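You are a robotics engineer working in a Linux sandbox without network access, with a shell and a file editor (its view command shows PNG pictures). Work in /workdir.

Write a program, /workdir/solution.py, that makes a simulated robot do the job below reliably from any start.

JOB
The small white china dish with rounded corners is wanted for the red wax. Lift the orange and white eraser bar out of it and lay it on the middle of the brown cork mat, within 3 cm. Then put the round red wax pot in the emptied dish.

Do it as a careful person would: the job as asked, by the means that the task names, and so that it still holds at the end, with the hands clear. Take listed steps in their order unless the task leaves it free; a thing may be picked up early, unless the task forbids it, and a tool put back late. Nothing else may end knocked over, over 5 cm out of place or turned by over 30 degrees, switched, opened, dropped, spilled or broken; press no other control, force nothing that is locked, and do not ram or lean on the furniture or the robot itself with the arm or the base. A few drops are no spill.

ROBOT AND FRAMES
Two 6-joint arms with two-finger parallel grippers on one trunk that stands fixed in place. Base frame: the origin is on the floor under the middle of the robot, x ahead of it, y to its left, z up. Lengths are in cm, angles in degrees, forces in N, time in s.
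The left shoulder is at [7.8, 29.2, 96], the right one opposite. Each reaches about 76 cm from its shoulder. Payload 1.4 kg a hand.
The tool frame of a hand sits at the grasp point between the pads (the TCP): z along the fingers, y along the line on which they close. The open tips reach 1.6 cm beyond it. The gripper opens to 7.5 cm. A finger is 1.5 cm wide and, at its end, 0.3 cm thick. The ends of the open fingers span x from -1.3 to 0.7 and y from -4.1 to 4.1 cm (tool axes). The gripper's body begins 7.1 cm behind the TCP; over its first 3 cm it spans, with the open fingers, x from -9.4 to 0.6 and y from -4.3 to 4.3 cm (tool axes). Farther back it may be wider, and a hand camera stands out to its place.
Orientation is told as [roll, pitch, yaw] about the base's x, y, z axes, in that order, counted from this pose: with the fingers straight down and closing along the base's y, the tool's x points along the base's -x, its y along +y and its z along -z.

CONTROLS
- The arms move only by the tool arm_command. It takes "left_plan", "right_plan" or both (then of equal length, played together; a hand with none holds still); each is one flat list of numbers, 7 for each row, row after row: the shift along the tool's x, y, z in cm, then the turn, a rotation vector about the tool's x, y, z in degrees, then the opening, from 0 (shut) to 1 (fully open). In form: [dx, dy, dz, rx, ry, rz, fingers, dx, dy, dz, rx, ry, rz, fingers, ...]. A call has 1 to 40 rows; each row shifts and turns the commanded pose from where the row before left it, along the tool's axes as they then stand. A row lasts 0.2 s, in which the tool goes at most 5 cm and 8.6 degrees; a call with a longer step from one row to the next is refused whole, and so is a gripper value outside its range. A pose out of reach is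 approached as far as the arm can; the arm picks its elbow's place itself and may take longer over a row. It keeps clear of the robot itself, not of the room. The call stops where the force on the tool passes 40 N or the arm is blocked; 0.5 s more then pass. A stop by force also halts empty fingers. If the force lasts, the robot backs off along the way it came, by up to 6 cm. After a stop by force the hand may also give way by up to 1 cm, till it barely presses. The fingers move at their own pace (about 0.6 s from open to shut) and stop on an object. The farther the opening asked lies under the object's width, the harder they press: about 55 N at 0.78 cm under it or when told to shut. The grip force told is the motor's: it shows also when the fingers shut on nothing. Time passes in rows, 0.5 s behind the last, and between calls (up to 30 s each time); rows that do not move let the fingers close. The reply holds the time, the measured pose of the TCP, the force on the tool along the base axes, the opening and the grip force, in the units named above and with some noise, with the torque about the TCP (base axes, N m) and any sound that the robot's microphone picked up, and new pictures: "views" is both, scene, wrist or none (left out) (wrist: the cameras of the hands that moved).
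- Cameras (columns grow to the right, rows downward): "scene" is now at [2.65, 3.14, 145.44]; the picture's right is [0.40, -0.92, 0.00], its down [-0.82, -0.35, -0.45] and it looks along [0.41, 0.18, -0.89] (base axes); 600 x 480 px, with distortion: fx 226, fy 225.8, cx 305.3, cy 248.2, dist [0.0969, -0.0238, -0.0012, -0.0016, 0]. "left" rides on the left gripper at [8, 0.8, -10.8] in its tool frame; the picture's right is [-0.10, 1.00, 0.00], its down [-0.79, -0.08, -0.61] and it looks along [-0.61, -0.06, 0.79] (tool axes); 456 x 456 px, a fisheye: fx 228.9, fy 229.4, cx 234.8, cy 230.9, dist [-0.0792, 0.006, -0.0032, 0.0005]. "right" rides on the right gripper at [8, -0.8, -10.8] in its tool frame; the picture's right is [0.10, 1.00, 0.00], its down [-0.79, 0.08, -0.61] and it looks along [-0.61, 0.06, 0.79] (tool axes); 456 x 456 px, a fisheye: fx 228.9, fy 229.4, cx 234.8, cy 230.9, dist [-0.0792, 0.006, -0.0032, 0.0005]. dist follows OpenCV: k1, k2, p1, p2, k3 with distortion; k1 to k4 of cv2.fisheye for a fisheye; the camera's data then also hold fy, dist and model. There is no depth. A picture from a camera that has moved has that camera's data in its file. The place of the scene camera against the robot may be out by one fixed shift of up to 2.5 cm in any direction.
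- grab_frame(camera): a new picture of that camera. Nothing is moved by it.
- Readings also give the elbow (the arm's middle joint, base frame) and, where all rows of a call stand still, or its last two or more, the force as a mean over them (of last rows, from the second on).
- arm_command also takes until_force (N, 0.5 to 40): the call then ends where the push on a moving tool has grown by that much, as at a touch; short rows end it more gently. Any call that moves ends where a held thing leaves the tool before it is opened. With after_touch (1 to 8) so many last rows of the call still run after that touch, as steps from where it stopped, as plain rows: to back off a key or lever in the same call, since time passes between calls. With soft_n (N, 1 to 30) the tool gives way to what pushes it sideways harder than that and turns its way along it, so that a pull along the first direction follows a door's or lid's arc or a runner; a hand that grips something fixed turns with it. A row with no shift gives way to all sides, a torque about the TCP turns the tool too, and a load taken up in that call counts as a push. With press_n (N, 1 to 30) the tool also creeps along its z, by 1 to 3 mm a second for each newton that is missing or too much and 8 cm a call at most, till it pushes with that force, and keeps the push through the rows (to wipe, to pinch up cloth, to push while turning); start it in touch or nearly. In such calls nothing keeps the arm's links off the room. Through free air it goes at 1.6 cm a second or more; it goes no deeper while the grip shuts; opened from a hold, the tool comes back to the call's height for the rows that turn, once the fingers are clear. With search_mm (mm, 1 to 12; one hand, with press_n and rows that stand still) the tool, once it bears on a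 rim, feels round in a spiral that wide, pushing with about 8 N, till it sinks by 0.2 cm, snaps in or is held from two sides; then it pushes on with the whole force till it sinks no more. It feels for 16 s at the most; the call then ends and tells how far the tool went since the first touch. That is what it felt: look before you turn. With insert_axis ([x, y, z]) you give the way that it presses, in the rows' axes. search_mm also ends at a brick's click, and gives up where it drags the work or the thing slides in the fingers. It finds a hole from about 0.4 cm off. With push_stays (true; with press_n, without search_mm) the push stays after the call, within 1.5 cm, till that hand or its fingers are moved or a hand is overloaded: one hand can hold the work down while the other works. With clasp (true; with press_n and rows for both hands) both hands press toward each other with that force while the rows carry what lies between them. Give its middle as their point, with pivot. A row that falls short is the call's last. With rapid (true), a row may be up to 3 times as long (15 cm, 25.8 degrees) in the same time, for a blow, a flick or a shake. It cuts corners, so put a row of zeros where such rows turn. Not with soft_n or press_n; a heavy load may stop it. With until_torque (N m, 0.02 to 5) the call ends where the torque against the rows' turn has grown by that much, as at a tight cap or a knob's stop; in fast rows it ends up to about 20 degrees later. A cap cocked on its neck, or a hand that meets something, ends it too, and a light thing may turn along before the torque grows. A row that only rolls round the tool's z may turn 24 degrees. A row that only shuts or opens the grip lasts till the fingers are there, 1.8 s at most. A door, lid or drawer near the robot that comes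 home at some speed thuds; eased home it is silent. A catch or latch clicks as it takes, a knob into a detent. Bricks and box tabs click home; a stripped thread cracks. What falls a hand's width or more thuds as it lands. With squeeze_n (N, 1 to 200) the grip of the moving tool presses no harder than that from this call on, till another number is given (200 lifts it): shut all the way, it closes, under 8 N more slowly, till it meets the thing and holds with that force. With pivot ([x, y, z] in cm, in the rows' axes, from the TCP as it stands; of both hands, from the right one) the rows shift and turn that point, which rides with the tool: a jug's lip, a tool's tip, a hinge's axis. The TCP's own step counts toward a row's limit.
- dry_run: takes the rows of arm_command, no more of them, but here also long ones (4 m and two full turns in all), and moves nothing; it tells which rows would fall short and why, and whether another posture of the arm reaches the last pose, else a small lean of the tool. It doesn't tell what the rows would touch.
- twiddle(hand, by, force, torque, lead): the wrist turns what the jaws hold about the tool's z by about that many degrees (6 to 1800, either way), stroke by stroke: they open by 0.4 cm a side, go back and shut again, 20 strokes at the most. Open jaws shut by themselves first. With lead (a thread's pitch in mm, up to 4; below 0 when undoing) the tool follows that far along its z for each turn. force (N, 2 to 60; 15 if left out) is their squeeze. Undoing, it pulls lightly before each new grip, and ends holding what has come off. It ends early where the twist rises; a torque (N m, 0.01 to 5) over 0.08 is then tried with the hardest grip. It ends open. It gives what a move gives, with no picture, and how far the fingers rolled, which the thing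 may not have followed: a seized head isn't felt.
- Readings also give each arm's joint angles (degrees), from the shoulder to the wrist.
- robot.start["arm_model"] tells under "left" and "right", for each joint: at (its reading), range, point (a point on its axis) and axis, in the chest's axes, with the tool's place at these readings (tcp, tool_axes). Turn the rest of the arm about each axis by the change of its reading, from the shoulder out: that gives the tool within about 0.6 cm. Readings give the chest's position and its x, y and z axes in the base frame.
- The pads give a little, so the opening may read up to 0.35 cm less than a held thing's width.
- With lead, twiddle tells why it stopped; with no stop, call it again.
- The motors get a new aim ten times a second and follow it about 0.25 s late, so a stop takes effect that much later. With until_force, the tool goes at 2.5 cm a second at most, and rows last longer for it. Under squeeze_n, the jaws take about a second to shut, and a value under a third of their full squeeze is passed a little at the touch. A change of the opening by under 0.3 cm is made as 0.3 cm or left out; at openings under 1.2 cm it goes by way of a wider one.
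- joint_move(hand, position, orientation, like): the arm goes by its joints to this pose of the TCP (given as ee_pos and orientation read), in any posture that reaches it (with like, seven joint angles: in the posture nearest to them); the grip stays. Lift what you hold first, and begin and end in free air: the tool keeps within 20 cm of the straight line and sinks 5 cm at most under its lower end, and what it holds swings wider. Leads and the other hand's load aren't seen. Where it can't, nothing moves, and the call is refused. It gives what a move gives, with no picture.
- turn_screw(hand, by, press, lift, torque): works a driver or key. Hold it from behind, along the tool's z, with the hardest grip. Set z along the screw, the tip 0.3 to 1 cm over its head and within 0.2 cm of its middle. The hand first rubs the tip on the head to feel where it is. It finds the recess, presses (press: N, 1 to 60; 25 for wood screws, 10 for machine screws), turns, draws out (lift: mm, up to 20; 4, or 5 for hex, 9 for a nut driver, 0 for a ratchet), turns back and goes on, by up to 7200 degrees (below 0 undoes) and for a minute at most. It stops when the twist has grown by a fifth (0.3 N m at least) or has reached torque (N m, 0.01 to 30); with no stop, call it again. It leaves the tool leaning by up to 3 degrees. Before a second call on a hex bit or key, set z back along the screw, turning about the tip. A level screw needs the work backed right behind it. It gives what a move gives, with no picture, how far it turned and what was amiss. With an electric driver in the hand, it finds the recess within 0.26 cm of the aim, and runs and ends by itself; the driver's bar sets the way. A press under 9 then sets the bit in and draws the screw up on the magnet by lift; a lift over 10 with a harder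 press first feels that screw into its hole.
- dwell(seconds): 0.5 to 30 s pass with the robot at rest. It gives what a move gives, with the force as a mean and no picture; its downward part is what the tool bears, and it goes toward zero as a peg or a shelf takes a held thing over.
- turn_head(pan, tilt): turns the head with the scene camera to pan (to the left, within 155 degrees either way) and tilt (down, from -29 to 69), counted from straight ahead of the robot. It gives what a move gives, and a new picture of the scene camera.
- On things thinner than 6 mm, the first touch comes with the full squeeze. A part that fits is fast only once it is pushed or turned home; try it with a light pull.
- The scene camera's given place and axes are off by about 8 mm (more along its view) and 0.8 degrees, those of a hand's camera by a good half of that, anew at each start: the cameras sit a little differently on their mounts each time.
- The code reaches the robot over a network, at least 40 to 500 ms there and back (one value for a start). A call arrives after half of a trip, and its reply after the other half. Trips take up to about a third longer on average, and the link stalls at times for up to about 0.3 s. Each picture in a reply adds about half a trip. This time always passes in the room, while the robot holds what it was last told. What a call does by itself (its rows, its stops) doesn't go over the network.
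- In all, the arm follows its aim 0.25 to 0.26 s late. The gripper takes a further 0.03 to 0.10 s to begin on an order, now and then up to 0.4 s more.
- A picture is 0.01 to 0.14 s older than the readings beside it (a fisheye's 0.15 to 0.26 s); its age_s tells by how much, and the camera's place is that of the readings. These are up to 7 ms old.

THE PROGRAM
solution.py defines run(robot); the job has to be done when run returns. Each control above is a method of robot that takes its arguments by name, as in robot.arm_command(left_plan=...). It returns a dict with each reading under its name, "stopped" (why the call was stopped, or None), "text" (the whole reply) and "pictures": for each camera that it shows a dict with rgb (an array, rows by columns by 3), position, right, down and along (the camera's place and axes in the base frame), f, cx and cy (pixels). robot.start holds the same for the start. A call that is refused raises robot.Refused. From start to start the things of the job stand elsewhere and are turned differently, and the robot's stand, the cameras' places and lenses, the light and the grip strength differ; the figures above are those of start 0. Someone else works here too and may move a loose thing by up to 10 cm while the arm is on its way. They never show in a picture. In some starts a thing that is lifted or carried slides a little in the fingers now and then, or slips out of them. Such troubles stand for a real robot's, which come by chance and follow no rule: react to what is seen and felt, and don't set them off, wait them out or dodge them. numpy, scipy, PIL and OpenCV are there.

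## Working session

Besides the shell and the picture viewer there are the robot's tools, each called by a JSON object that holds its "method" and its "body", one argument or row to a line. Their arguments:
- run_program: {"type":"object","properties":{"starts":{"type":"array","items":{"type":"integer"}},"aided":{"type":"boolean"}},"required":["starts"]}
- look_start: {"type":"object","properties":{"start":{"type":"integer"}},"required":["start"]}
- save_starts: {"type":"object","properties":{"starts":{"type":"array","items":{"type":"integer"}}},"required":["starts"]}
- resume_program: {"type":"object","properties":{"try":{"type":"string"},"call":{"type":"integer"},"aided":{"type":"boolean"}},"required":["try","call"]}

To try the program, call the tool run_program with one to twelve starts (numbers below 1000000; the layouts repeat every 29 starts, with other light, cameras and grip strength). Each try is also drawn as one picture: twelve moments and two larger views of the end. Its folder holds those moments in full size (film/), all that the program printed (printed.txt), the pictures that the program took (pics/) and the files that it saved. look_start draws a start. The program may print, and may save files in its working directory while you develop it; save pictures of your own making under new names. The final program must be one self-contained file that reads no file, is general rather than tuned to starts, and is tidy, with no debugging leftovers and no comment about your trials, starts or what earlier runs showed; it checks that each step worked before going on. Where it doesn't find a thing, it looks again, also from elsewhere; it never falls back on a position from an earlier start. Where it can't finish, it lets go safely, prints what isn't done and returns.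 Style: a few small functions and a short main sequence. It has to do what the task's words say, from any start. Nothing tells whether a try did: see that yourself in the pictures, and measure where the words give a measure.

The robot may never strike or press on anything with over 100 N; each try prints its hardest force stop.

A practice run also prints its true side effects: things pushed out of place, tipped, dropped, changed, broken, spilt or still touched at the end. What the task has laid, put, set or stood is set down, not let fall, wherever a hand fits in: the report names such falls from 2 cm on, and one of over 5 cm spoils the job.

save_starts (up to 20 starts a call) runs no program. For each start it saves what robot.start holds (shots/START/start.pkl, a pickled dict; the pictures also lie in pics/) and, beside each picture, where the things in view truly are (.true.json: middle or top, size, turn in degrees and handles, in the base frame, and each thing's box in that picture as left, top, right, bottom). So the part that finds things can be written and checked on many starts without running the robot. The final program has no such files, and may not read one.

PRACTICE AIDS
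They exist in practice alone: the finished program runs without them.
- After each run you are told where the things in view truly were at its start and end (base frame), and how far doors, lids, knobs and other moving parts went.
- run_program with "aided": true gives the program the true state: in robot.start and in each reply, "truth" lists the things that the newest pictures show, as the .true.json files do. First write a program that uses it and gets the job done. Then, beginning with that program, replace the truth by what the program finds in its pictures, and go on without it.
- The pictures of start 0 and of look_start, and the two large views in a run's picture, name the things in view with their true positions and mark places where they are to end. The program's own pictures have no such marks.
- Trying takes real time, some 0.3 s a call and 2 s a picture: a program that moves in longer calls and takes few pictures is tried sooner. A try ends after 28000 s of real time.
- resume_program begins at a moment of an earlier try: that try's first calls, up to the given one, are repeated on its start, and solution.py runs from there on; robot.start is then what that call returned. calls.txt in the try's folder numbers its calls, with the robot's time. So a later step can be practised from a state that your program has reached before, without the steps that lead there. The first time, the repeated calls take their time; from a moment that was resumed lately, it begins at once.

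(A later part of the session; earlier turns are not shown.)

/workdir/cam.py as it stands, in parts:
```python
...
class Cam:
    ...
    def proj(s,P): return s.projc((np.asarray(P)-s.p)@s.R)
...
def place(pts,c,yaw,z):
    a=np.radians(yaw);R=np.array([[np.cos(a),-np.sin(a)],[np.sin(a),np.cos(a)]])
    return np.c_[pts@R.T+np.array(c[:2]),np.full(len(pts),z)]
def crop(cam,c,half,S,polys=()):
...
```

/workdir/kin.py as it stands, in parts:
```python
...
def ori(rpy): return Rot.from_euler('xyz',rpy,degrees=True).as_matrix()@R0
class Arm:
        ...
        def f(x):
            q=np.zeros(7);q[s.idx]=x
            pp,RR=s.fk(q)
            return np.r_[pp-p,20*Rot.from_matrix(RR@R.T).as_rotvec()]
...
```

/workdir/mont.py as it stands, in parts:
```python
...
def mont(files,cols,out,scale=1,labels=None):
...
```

View /workdir/v/m1.png

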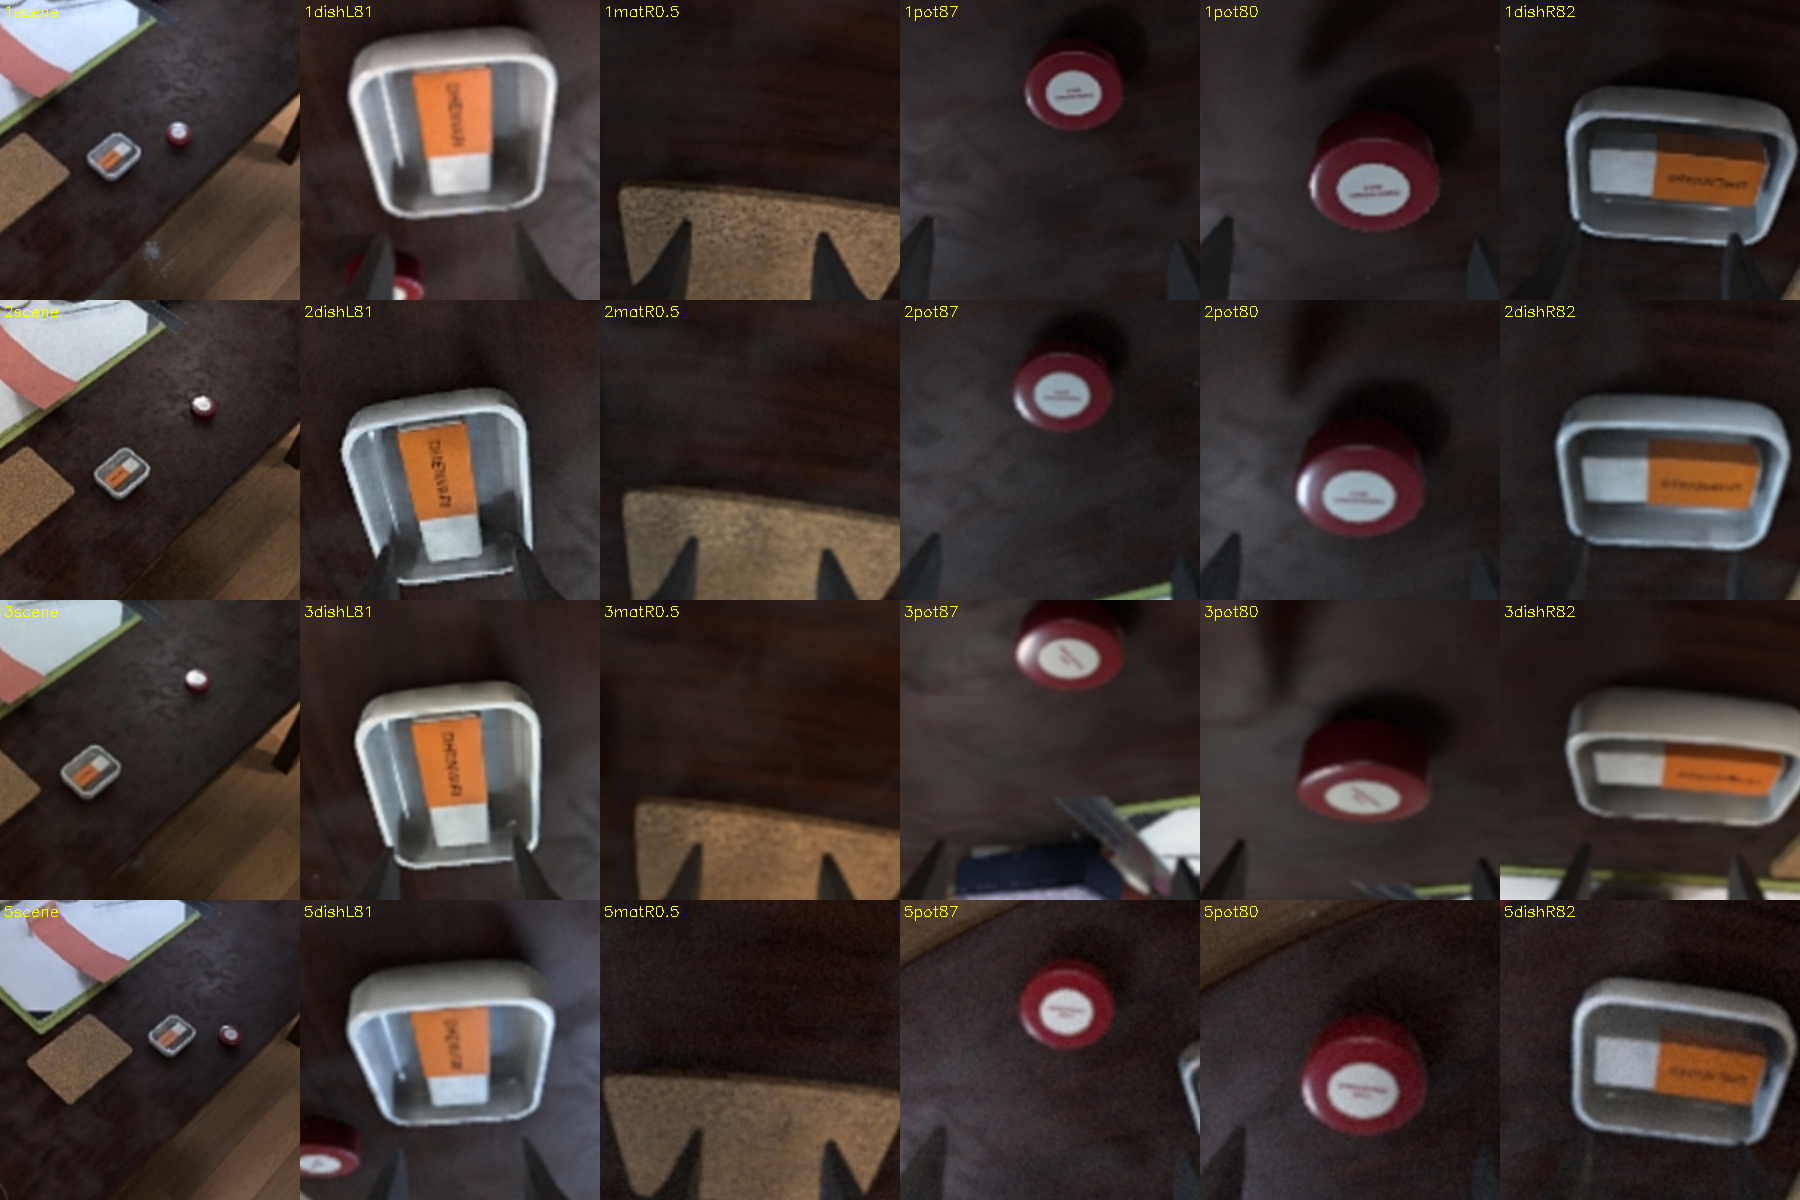

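View /workdir/v/m2.png

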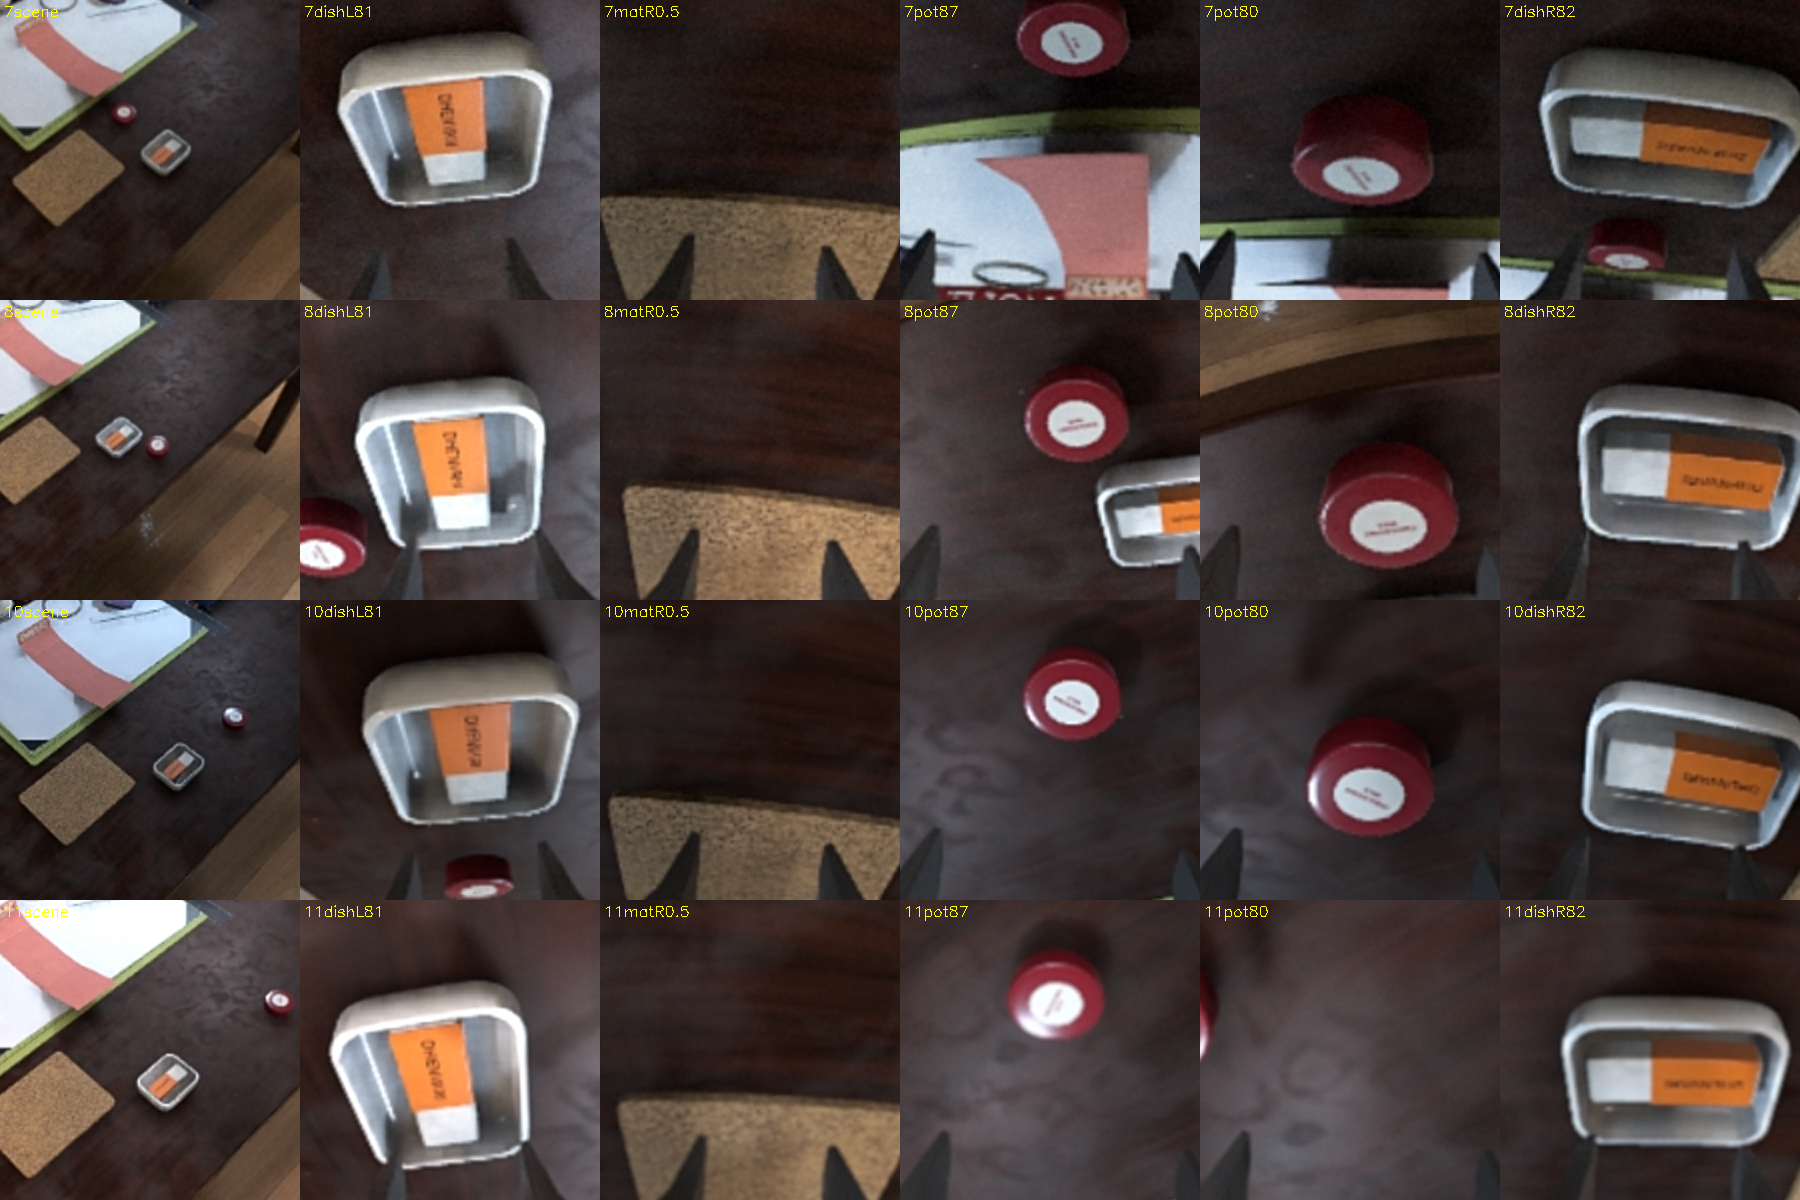

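View /workdir/v/m3.png

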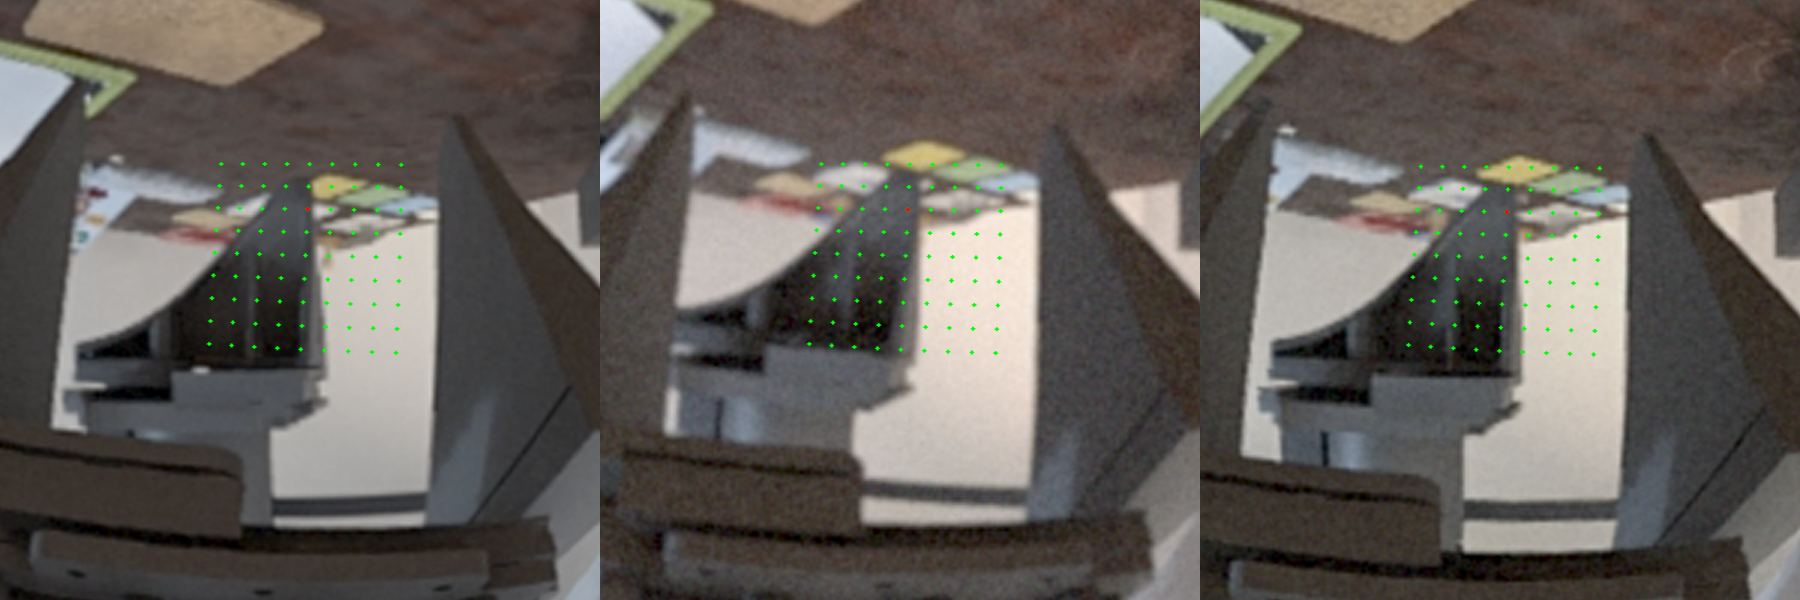

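```bash
cd /workdir; cat >> cam.py <<'E'
def rays(s,uv):
    K=np.array([[s.f[0],0,s.c[0]],[0,s.f[1],s.c[1]],[0,0,1]])
    uv=np.asarray(uv,float).reshape(-1,1,2)
    n=(cv2.fisheye.undistortPoints(uv,K,s.k) if s.fish else cv2.undistortPoints(uv,K,s.k))[:,0]
    v=np.c_[n,np.ones(len(n))];return v/np.linalg.norm(v,axis=1)[:,None]@s.R.T
Cam.rays=rays
E
cat > a3.py <<'E'
from cam import *;from mont import *;import pickle
from kin import ori
np.set_printoptions(precision=2,suppress=True,linewidth=200)
ims=[];A=[]
for s in [1,2,3,5,7,8,10,11]:
    LOG=pickle.load(open(f'runs/005_start{s}/log.pkl','rb'))
    for l in LOG:
        if l['tag'] in('matL0.5','matR0.5'):
            h=l['hand'];r=l['reply'];c=Cam(r['pictures'][h]);p=np.array(r[h+'_ee_pos']);R=ori(r[h+'_orientation']);w=r[h+'_width']
            c.p=(c.p-p)@R;c.R=R.T@c.R
            ap=[];outl=[]
            for sg in(-1,1):
                u=c.proj([0.6,sg*(w/2+.15),1.6]);S=8;x0,y0=int(u[0]-16),int(u[1]-14)
                g=c.rgb[y0:y0+34,x0:x0+32,0].astype(np.float32)
                g=cv2.GaussianBlur(cv2.resize(g,None,fx=S,fy=S,interpolation=cv2.INTER_CUBIC),(0,0),3)
                th=(np.percentile(g,5)+np.percentile(g,60))/2
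                n,lb,st,_=cv2.connectedComponentsWithStats((g<th).astype(np.uint8))
                k=[i for i in range(1,n) if st[i,1]+st[i,3]==g.shape[0]];k=max(k,key=lambda i:st[i,4])
                yy,xx=np.nonzero(lb==k);top=yy.min();m=yy<top+2.0*S
                ap.append([(xx[m].mean()+.5)/S-.5+x0,(top+.5)/S-.5+y0])
            d=c.rays(ap)
            t=np.linalg.lstsq(np.c_[-d[0],d[1]],[0,w+0.3,0],rcond=None)[0]
            mid=c.p+(d[0]*t[0]+d[1]*t[1])/2
            print(s,h,c.p,'apex',mid,'res',d[1]*t[1]-d[0]*t[0]);A.append(mid)
            if s in(1,2,5,10): ims.append(crop(c,(232,215),50,4,[(np.array(ap),(0,255,0),1)]))
A=np.array(A);print(A.mean(0),A.std(0),A[::2].mean(0),A[1::2].mean(0))
mont(ims,4,'v/m1.png')
E
python3 a3.py
```

```text
1 left [  7.99   0.78 -10.74] apex [ 1.25 -0.21  1.18] res [0.   4.11 0.  ]
1 right [  7.99  -0.8  -10.85] apex [ 1.45 -0.33  0.88] res [-0.07  4.11 -0.04]
2 left [  7.98   0.8  -10.75] apex [ 0.75 -0.19  1.43] res [0.03 4.1  0.02]
2 right [  7.93  -0.76 -10.85] apex [ 0.81 -0.07  0.87] res [-0.03  4.1  -0.02]
3 left [  7.96   0.81 -10.75] apex [ 0.55 -0.18  1.61] res [0.04 4.11 0.03]
3 right [  7.92  -0.77 -10.82] apex [0.36 0.04 1.28] res [0.02 4.11 0.01]
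5 left [  7.98   0.83 -10.74] apex [0.54 0.11 1.48] res [0.02 4.09 0.01]
5 right [  7.9   -0.78 -10.83] apex [0.92 0.06 1.13] res [-0.02  4.09 -0.01]
7 left [  7.95   0.78 -10.75] apex [ 0.71 -0.47  1.16] res [0.01 4.1  0.01]
7 right [  7.97  -0.86 -10.86] apex [ 1.04 -0.23  0.72] res [-0.04  4.1  -0.02]
8 left [  7.99   0.77 -10.75] apex [0.58 0.53 1.97] res [0.03 4.11 0.02]
8 right [  7.95  -0.75 -10.85] apex [1.26 0.04 0.67] res [-0.01  4.11 -0.01]
10 left [  8.     0.81 -10.77] apex [0.65 0.58 1.02] res [0.02 4.1  0.01]
10 right [  8.    -0.75 -10.83] apex [1.02 0.   0.95] res [-0.01  4.1  -0.01]
11 left [  8.     0.81 -10.73] apex [0.58 0.05 1.25] res [0.02 4.1  0.01]
11 right [  7.92  -0.75 -10.86] apex [0.72 0.2  1.18] res [0.02 4.1  0.01]
[ 0.82 -0.    1.17] [0.3  0.27 0.33] [0.7  0.03 1.39] [ 0.95 -0.04  0.96]
```

View /workdir/v/m1.png

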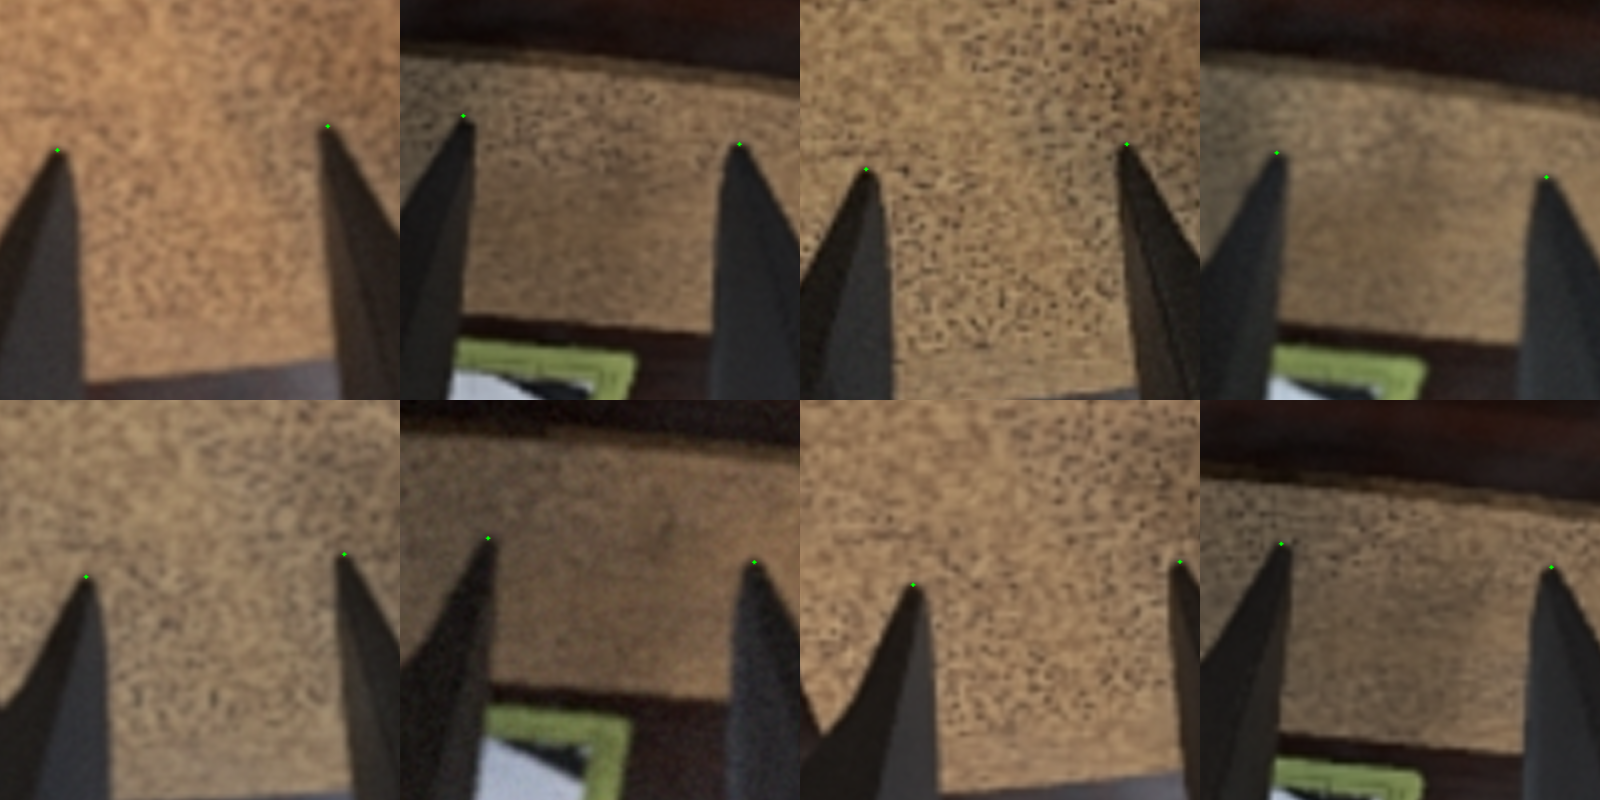

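```bash
cd /workdir; cat > a4.py <<'E'
from cam import *;from mont import *;import pickle
from kin import ori
from scipy.optimize import least_squares
np.set_printoptions(precision=2,suppress=True,linewidth=200)
def get(l):
    h=l['hand'];r=l['reply'];c=Cam(r['pictures'][h]);p=np.array(r[h+'_ee_pos']);R=ori(r[h+'_orientation']);w=r[h+'_width']
    c.p=(c.p-p)@R;c.R=R.T@c.R
    ap=[];ok=[]
    for sg in(-1,1):
        u=c.proj([0.6,sg*(w/2+.15),1.6]);S=8;x0,y0=int(u[0]-16),int(u[1]-14)
        g=c.rgb[y0:y0+34,x0:x0+32,0].astype(np.float32)
        g=cv2.GaussianBlur(cv2.resize(g,None,fx=S,fy=S,interpolation=cv2.INTER_CUBIC),(0,0),3)
        th=(np.percentile(g,5)+np.percentile(g,60))/2
        n,lb,st,_=cv2.connectedComponentsWithStats((g<th).astype(np.uint8))
        k=[i for i in range(1,n) if st[i,1]+st[i,3]==g.shape[0]];k=max(k,key=lambda i:st[i,4])
        yy,xx=np.nonzero(lb==k);top=yy.min();m=yy<top+2.0*S
        ap.append([(xx[m].mean()+.5)/S-.5+x0,(top+.5)/S-.5+y0]);ok.append(top>4 and np.ptp(xx[m])<7*S)
    return c,w,np.array(ap),ok
for f in ['004_start0']+[f'005_start{s}' for s in [1,2,3,5,7,8,10,11]]:
  LOG=pickle.load(open(f'runs/{f}/log.pkl','rb'))
  for h in['left','right']:
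    D=[get(l) for l in LOG if l['tag'].startswith('mat') and l['reply']['pictures'] and l['hand']==h and l['tag']!='mat0.0']
    if not D: continue
    def res(x): return np.concatenate([c.proj(x[:3]+[0,sg*(w/2+x[3]),0])-a for c,w,ap,ok in D for sg,a,o in zip((-1,1),ap,ok) if o])
    r=least_squares(res,[.6,0,1.6,.15]);print(f,h,r.x,len(r.fun),np.abs(r.fun).max().round(2))
    if f=='004_start0':
        l=[l for l in LOG if l['tag']=='mat0.0'][0];c,w,_,_=get(l);c.p=c.p-(r.x[:3]-[.6,0,1.5])
        for z in np.arange(1.6,-2.1,-.3):
            y=np.linspace(-2.5,2.5,201);u=c.proj(np.c_[np.full(201,.6),y,np.full(201,z)]).astype(np.float32)
            v=cv2.remap(c.rgb[...,0],u[None,:,0],u[None,:,1],cv2.INTER_LINEAR)[0];d=y[v<95]
            print('   z %.1f'%z,(d.min().round(2),d.max().round(2)) if len(d) else None)
E
python3 a4.py
```

```text
004_start0 left [ 1.13 -0.09  0.97  0.17] 10 0.53
   z 1.6 None
   z 1.3 (np.float64(-0.2), np.float64(0.12))
   z 1.0 (np.float64(-0.27), np.float64(0.2))
   z 0.7 (np.float64(-0.32), np.float64(0.25))
   z 0.4 (np.float64(-0.38), np.float64(0.33))
   z 0.1 (np.float64(-0.42), np.float64(0.38))
   z -0.2 (np.float64(-0.48), np.float64(0.43))
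   z -0.5 (np.float64(-0.52), np.float64(0.5))
   z -0.8 (np.float64(-0.6), np.float64(0.55))
   z -1.1 (np.float64(-0.65), np.float64(0.6))
   z -1.4 (np.float64(-0.75), np.float64(0.7))
   z -1.7 (np.float64(-0.9), np.float64(0.83))
   z -2.0 (np.float64(-2.5), np.float64(0.95))
005_start1 left [-38.77  -6.11  71.97  12.35] 4 0.04
005_start1 right [ 1.25 -0.31  1.22  0.21] 6 0.95
005_start2 left [ 3.16  0.12 -2.33 -0.49] 6 7.32
005_start2 right [ 0.88 -0.08  0.76  0.13] 6 0.28
005_start3 left [ 0.39 -0.21  1.92  0.2 ] 6 0.66
005_start3 right [0.38 0.04 1.27 0.15] 6 0.33
005_start5 left [-0.08  0.06  2.5   0.32] 4 0.14
005_start5 right [ 3.62 -0.25 -3.23 -0.6 ] 6 7.18
005_start7 left [ 0.61 -0.49  1.36  0.18] 6 0.4
005_start7 right [ 1.07 -0.23  0.73  0.15] 6 0.82
005_start8 left [ 1.68  0.67  0.08 -0.16] 8 2.27
005_start8 right [1.17 0.05 0.86 0.18] 6 0.66
005_start10 left [ 1.79  0.61 -0.56 -0.14] 6 5.07
005_start10 right [-28.59   3.19  50.9    8.84] 4 0.12
005_start11 left [ 3.55  0.34 -3.14 -0.62] 6 11.76
005_start11 right [-17.44   2.6   31.51   5.31] 4 0.21
```

```bash
cd /workdir; cat > a5.py <<'E'
from cam import *;from mont import *;import pickle,sys
from kin import ori
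from scipy.optimize import least_squares
from scipy.spatial.transform import Rotation as Rot
np.set_printoptions(precision=2,suppress=True,linewidth=200)
def outline(L,W,r,n=7,m=6):
    P=[];N=[]
    for k,(a,b) in enumerate([(1,1),(-1,1),(-1,-1),(1,-1)]):
        t=(np.arange(m)+.5)/m*np.pi/2+k*np.pi/2;nn=np.c_[np.cos(t),np.sin(t)]
        P+=list([a*(L/2-r),b*(W/2-r)]+r*nn);N+=list(nn)
        if n:
            t=(k+1)*np.pi/2;nn=np.array([np.cos(t),np.sin(t)]);s=np.linspace(-.9,.9,n)
            if k%2==0: P+=list(np.c_[s*(L/2-r),np.full(n,nn[1]*W/2)])
            else: P+=list(np.c_[np.full(n,nn[0]*L/2),s*(W/2-r)])
            N+=[nn]*n
    return np.array(P),np.array(N)
def ring(c,yaw,z,L,W,r,n=7,m=3):
    P,N=outline(L,W,r,n,m);return place(P,c,yaw,z),place(N,[0,0],yaw,0)
names='dL dW dr dh dLb dWb dzb dwall pR ph pRb plab eL0 eL1 eW mL mW'.split()
G0=np.array([7.5,6,1.3,2,7.4,5.9,0.05,0.3,2.15,1.75,2.1,1.2,-3.0,1.1,2.2,16,12])
def model(T,G,cp):
    g=dict(zip(names,G));out=[]
    d=T['china paint palette'];p=T['sealed wax pot'];m=T['cork piercing mat'];e=T['eraser']
    def near(P,N): return ((cp-P)*N).sum(1)
    P,N=ring(d['centre'],-45,76+g['dh'],g['dL'],g['dW'],g['dr']);out.append((P,N,'w',None))
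    P,N=ring(d['centre'],-45,76+g['dh'],g['dL']-2*g['dwall'],g['dW']-2*g['dwall'],g['dr']-g['dwall']);out.append((P,-N,'w',None))
    P,N=ring(d['centre'],-45,76+g['dzb'],g['dLb'],g['dWb'],g['dr']);out.append((P,N,'w',3))
    P,N=ring(p['centre'],0,76+g['ph'],2*g['pR'],2*g['pR'],g['pR'],0,8);out.append((P,N,'r',None))
    P,N=ring(p['centre'],0,76,2*g['pRb'],2*g['pRb'],g['pRb'],0,8);out.append((P,N,'r',3))
    P,N=ring(p['centre'],0,76+g['ph'],2*g['plab'],2*g['plab'],g['plab'],0,6);out.append((P,N,'w',None))
    c=np.array(e['centre'][:2])+(g['eL0']+g['eL1'])/2*np.array([.7071,-.7071])
    P,N=ring(c,-45,77.6,g['eL1']-g['eL0'],g['eW'],.01,6,0);out.append((P,N,'o',None))
    P,N=ring(m['centre'],-45,76.6,g['mL'],g['mW'],1.0,12,0);out.append((P,N,'c',None))
    return out
def chans(c):
    r,g,b=np.moveaxis(c.rgb.astype(np.float32),2,0)
    return dict(w=np.minimum(np.minimum(r,g),b),r=r-g-np.maximum(g-b,0),o=r-b,c=r)
def moved(c,x,tcp):
    import copy;k=copy.copy(c);Q=Rot.from_rotvec(np.radians(x[3:])).as_matrix();k.p=tcp+Q@(c.p-tcp)+x[:3];k.R=Q@c.R;return k
def measure(c,ch,M,rad):
    U=[];NN=[];Wt=[]
    for P,N,k,nr in M:
        u=c.proj(P);t=c.proj(P+.02*np.cross([0,0,1],N))-u;t/=np.linalg.norm(t,axis=1)[:,None];n=np.c_[-t[:,1],t[:,0]]
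        n*=np.sign(((c.proj(P+.02*N)-u)*n).sum(1))[:,None]
        s=np.arange(-rad-1,rad+1.01,.25)
        q=(u[:,None]+s[None,:,None]*n[:,None]).astype(np.float32)
        v=cv2.remap(cv2.GaussianBlur(ch[k],(0,0),.6),q[...,0],q[...,1],cv2.INTER_CUBIC)
        d=(v[:,:-8]-v[:,8:])/2;i=(d*np.exp(-.5*(s[4:-4]/rad/1.2)**2)).argmax(1);st=d[np.arange(len(d)),i]
        ok=(st>4)&(i>0)&(i<d.shape[1]-1)&(np.hypot(*(u-228).T)<215)&(u[:,1]<290)
        if nr: ok&=((c.p-P)*N).sum(1)>nr
        U.append(u+s[4:-4][i][:,None]*n);NN.append(n);Wt.append(ok*np.minimum(st/15,1))
    return np.vstack(U),np.vstack(NN),np.concatenate(Wt)
def resid(c,T,G,x,tcp,obs):
    k=moved(c,x,tcp);P=np.vstack([m[0] for m in model(T,G,k.p)]);return ((k.proj(P)-obs[0])*obs[1]).sum(1)*obs[2]
if __name__=='__main__':
  D=[]
  for s in [1,2,3,5,7,8,10,11]:
    LOG=pickle.load(open(f'runs/005_start{s}/log.pkl','rb'));T={};x={'left':np.zeros(6),'right':np.zeros(6)}
    for l in LOG:
        r=l['reply'];T=dict(T);T.update({t['name']:t for t in r['truth'] if 'centre' in t})
        if l['tag'] in('scene','side','matL1.0','matR1.0'): continue
        h=l['hand'];c=Cam(r['pictures'][h]);tcp=np.array(r[h+'_ee_pos']);ch=chans(c);best=None
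        for tr in range(12):
            xx=x[h]+(np.r_[np.random.randn(3)*.4,np.random.randn(3)*1.5] if tr else 0)
            for rad in(10,6,4,2.5,2):
                obs=measure(moved(c,xx,tcp),ch,model(T,G0,c.p),rad)
                xx=least_squares(lambda y:np.r_[resid(c,T,G0,y,tcp,obs),y/[1,1,1,4,4,4]],xx,loss='cauchy',f_scale=rad/4,max_nfev=6).x
            sc=(obs[2]*(np.abs(resid(c,T,G0,xx,tcp,obs))<.8)).sum()
            if best is None or sc>best[0]: best=(sc,xx)
            if tr==3 and not l['tag'].startswith('mat'): break
        x[h]=best[1];D.append([s,l['tag'],c,T,tcp,best[1],best[0],l])
  pickle.dump(D,open('pnp.pkl','wb'))
  for d in D: print(d[0],d[1],d[5],int(d[6]))
E
time python3 a5.py > pnp.txt; awk '$1==1||$1==3||$1==7||$1==10' pnp.txt
```

```text
1 matL0.5 [ 0.54 -0.47  0.12  0.83 -4.01  2.04] 38
1 dishL87 [ 0.37 -0.78  0.44 -0.47 -2.74  2.35] 164
1 dishL83 [ 0.28 -0.85  0.5  -0.62 -3.1   2.37] 142
1 dishL81 [ 0.28 -0.87  0.49 -0.47 -3.19  2.4 ] 123
1 matR0.5 [ 0.69 -0.22 -0.64 -1.68  1.2  -0.15] 138
1 pot87 [ 0.56  0.11 -0.27 -0.26  1.04 -0.1 ] 163
1 pot83 [ 0.59 -0.02 -0.27 -0.2   1.17 -0.24] 163
1 pot80 [ 0.53 -0.01 -0.3  -0.12  1.17 -0.24] 157
1 dishR85 [ 0.56 -0.05 -0.49 -0.72  1.29 -0.19] 181
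1 dishR82 [ 0.55 -0.02 -0.46 -0.69  1.29 -0.15] 173
3 matL0.5 [-0.05  0.23  0.37 -0.74 -2.64  0.05] 39
3 dishL87 [-0.15  0.01  0.34 -0.99 -2.17 -0.16] 167
3 dishL83 [-0.11  0.03  0.33 -0.9  -2.29 -0.17] 147
3 dishL81 [-0.06  0.15  0.36 -1.34 -1.5  -0.51] 110
3 matR0.5 [ 0.79 -0.43 -0.69 -3.02  2.34 -1.66] 83
3 pot87 [-0.51 -0.5  -0.55  1.59  2.02 -0.02] 46
3 pot83 [-0.62 -0.44 -0.59  1.54  1.5  -0.04] 46
3 pot80 [-0.58 -0.34 -0.67  0.65  1.72 -0.02] 43
3 dishR85 [-0.08 -0.89 -0.99 -0.67  2.01 -1.4 ] 167
3 dishR82 [-0.04 -0.85 -0.92 -0.55  1.9  -1.4 ] 157
7 matL0.5 [ 0.35 -0.17  0.08 -0.39 -3.5   0.97] 59
7 dishL87 [ 0.01 -0.28  0.51 -1.51 -3.25  1.25] 146
7 dishL83 [ 0.08 -0.3   0.56 -1.44 -3.3   1.33] 149
7 dishL81 [ 0.08 -0.34  0.51 -1.4  -3.42  1.42] 150
7 matR0.5 [ 0.39  0.48 -0.64 -1.34  0.23  0.69] 188
7 pot87 [ 0.49  0.65 -0.32 -1.92  1.58  1.19] 77
7 pot83 [ 0.43  0.55 -0.5  -1.13  0.27  1.07] 85
7 pot80 [ 0.43  0.5  -0.51 -1.13  0.47  1.22] 74
7 dishR85 [ 0.28  0.71 -0.42 -1.17  0.21  1.12] 187
7 dishR82 [ 0.3   0.68 -0.32 -1.09 -0.05  1.05] 188
10 matL0.5 [-0.43 -0.65 -0.29 -0.08 -3.22  0.51] 41
10 dishL87 [-0.56 -0.81 -0.17 -0.66 -2.66  0.82] 155
10 dishL83 [-0.52 -0.79 -0.15 -0.7  -2.54  0.77] 151
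10 dishL81 [-0.6  -0.82 -0.15 -0.63 -2.5   0.57] 146
10 matR0.5 [ 0.63 -0.22 -0.59 -1.87  0.24  4.36] 154
10 pot87 [ 0.04 -0.1  -0.13 -0.81 -0.48  4.36] 108
10 pot83 [-0.05 -0.17 -0.24 -1.04 -1.91  2.95] 91
10 pot80 [ 0.08 -0.15 -0.13 -1.31 -1.23  3.14] 81
10 dishR85 [ 0.46 -0.12 -0.48 -0.99  0.15  4.27] 175
10 dishR82 [ 0.51 -0.11 -0.38 -1.09  0.04  4.27] 173
real	2m23.968s
user	2m23.662s
sys	0m0.344s
```

```bash
cd /workdir; cat > a6.py <<'E'
from a5 import *
D=[d for d in pickle.load(open('pnp.pkl','rb')) if d[6]>100]
G=G0.copy();CH=[chans(d[2]) for d in D]
for it in range(5):
    H=np.eye(len(G))*1.0;bb=(G0-G)*1.0
    for d,ch in zip(D,CH):
        c,T,tcp,x=d[2:6]
        obs=measure(moved(c,x,tcp),ch,model(T,G,c.p),2.5 if it<2 else 1.75)
        x=least_squares(lambda y:resid(c,T,G,y,tcp,obs),x,loss='cauchy',f_scale=.5,max_nfev=4).x;d[5]=x
        r=resid(c,T,G,x,tcp,obs);w=1/np.sqrt(1+(r/(1.0 if it<2 else .6))**2)
        Jx=np.array([(resid(c,T,G,x+1e-3*e,tcp,obs)-r)/1e-3 for e in np.eye(6)]).T*w[:,None]
        Jg=np.array([(resid(c,T,G+1e-3*e,x,tcp,obs)-r)/1e-3 for e in np.eye(len(G))]).T*w[:,None]
        Jg-=Jx@np.linalg.lstsq(Jx,Jg,rcond=None)[0];H+=Jg.T@Jg;bb-=Jg.T@(r*w)
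    for n in('mL','mW','dh'): H[names.index(n),names.index(n)]+=1e7
    G+=np.linalg.solve(H,bb);print(dict(zip(names,G.round(2).tolist())))
ims=[]
for d in D:
    if (d[0],d[1]) in[(1,'dishL81'),(7,'dishL83'),(3,'dishR82'),(1,'pot80'),(2,'dishR82'),(8,'pot87')]:
        k=moved(d[2],d[5],d[4]);ims.append(crop(k,(230,150),65,4,[(k.proj(P[((k.p-P)*N).sum(1)>0] if nr else P),(0,255,0),1) for P,N,_,nr in model(d[3],G,k.p)]))
mont(ims,3,'v/m1.png');pickle.dump((D,G),open('pnp2.pkl','wb'))
E
time python3 a6.py
```

```text
{'dL': 7.54, 'dW': 6.03, 'dr': 1.28, 'dh': 2.0, 'dLb': 7.4, 'dWb': 5.93, 'dzb': 0.35, 'dwall': 0.31, 'pR': 2.12, 'ph': 1.8, 'pRb': 1.99, 'plab': 1.19, 'eL0': -2.98, 'eL1': 0.87, 'eW': 2.23, 'mL': 16.0, 'mW': 12.0}
{'dL': 7.55, 'dW': 6.04, 'dr': 1.27, 'dh': 2.0, 'dLb': 7.39, 'dWb': 5.9, 'dzb': 0.38, 'dwall': 0.32, 'pR': 2.11, 'ph': 1.82, 'pRb': 1.96, 'plab': 1.18, 'eL0': -2.98, 'eL1': 0.82, 'eW': 2.25, 'mL': 16.0, 'mW': 12.0}
{'dL': 7.55, 'dW': 6.04, 'dr': 1.27, 'dh': 2.0, 'dLb': 7.39, 'dWb': 5.89, 'dzb': 0.4, 'dwall': 0.32, 'pR': 2.1, 'ph': 1.82, 'pRb': 1.95, 'plab': 1.18, 'eL0': -2.97, 'eL1': 0.81, 'eW': 2.25, 'mL': 16.0, 'mW': 12.0}
{'dL': 7.55, 'dW': 6.04, 'dr': 1.27, 'dh': 2.0, 'dLb': 7.39, 'dWb': 5.89, 'dzb': 0.4, 'dwall': 0.32, 'pR': 2.1, 'ph': 1.82, 'pRb': 1.94, 'plab': 1.18, 'eL0': -2.97, 'eL1': 0.8, 'eW': 2.25, 'mL': 16.0, 'mW': 12.0}
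{'dL': 7.55, 'dW': 6.04, 'dr': 1.27, 'dh': 2.0, 'dLb': 7.39, 'dWb': 5.89, 'dzb': 0.4, 'dwall': 0.32, 'pR': 2.1, 'ph': 1.83, 'pRb': 1.94, 'plab': 1.18, 'eL0': -2.97, 'eL1': 0.8, 'eW': 2.25, 'mL': 16.0, 'mW': 12.0}
real	0m29.277s
user	0m28.576s
sys	0m0.825s
```

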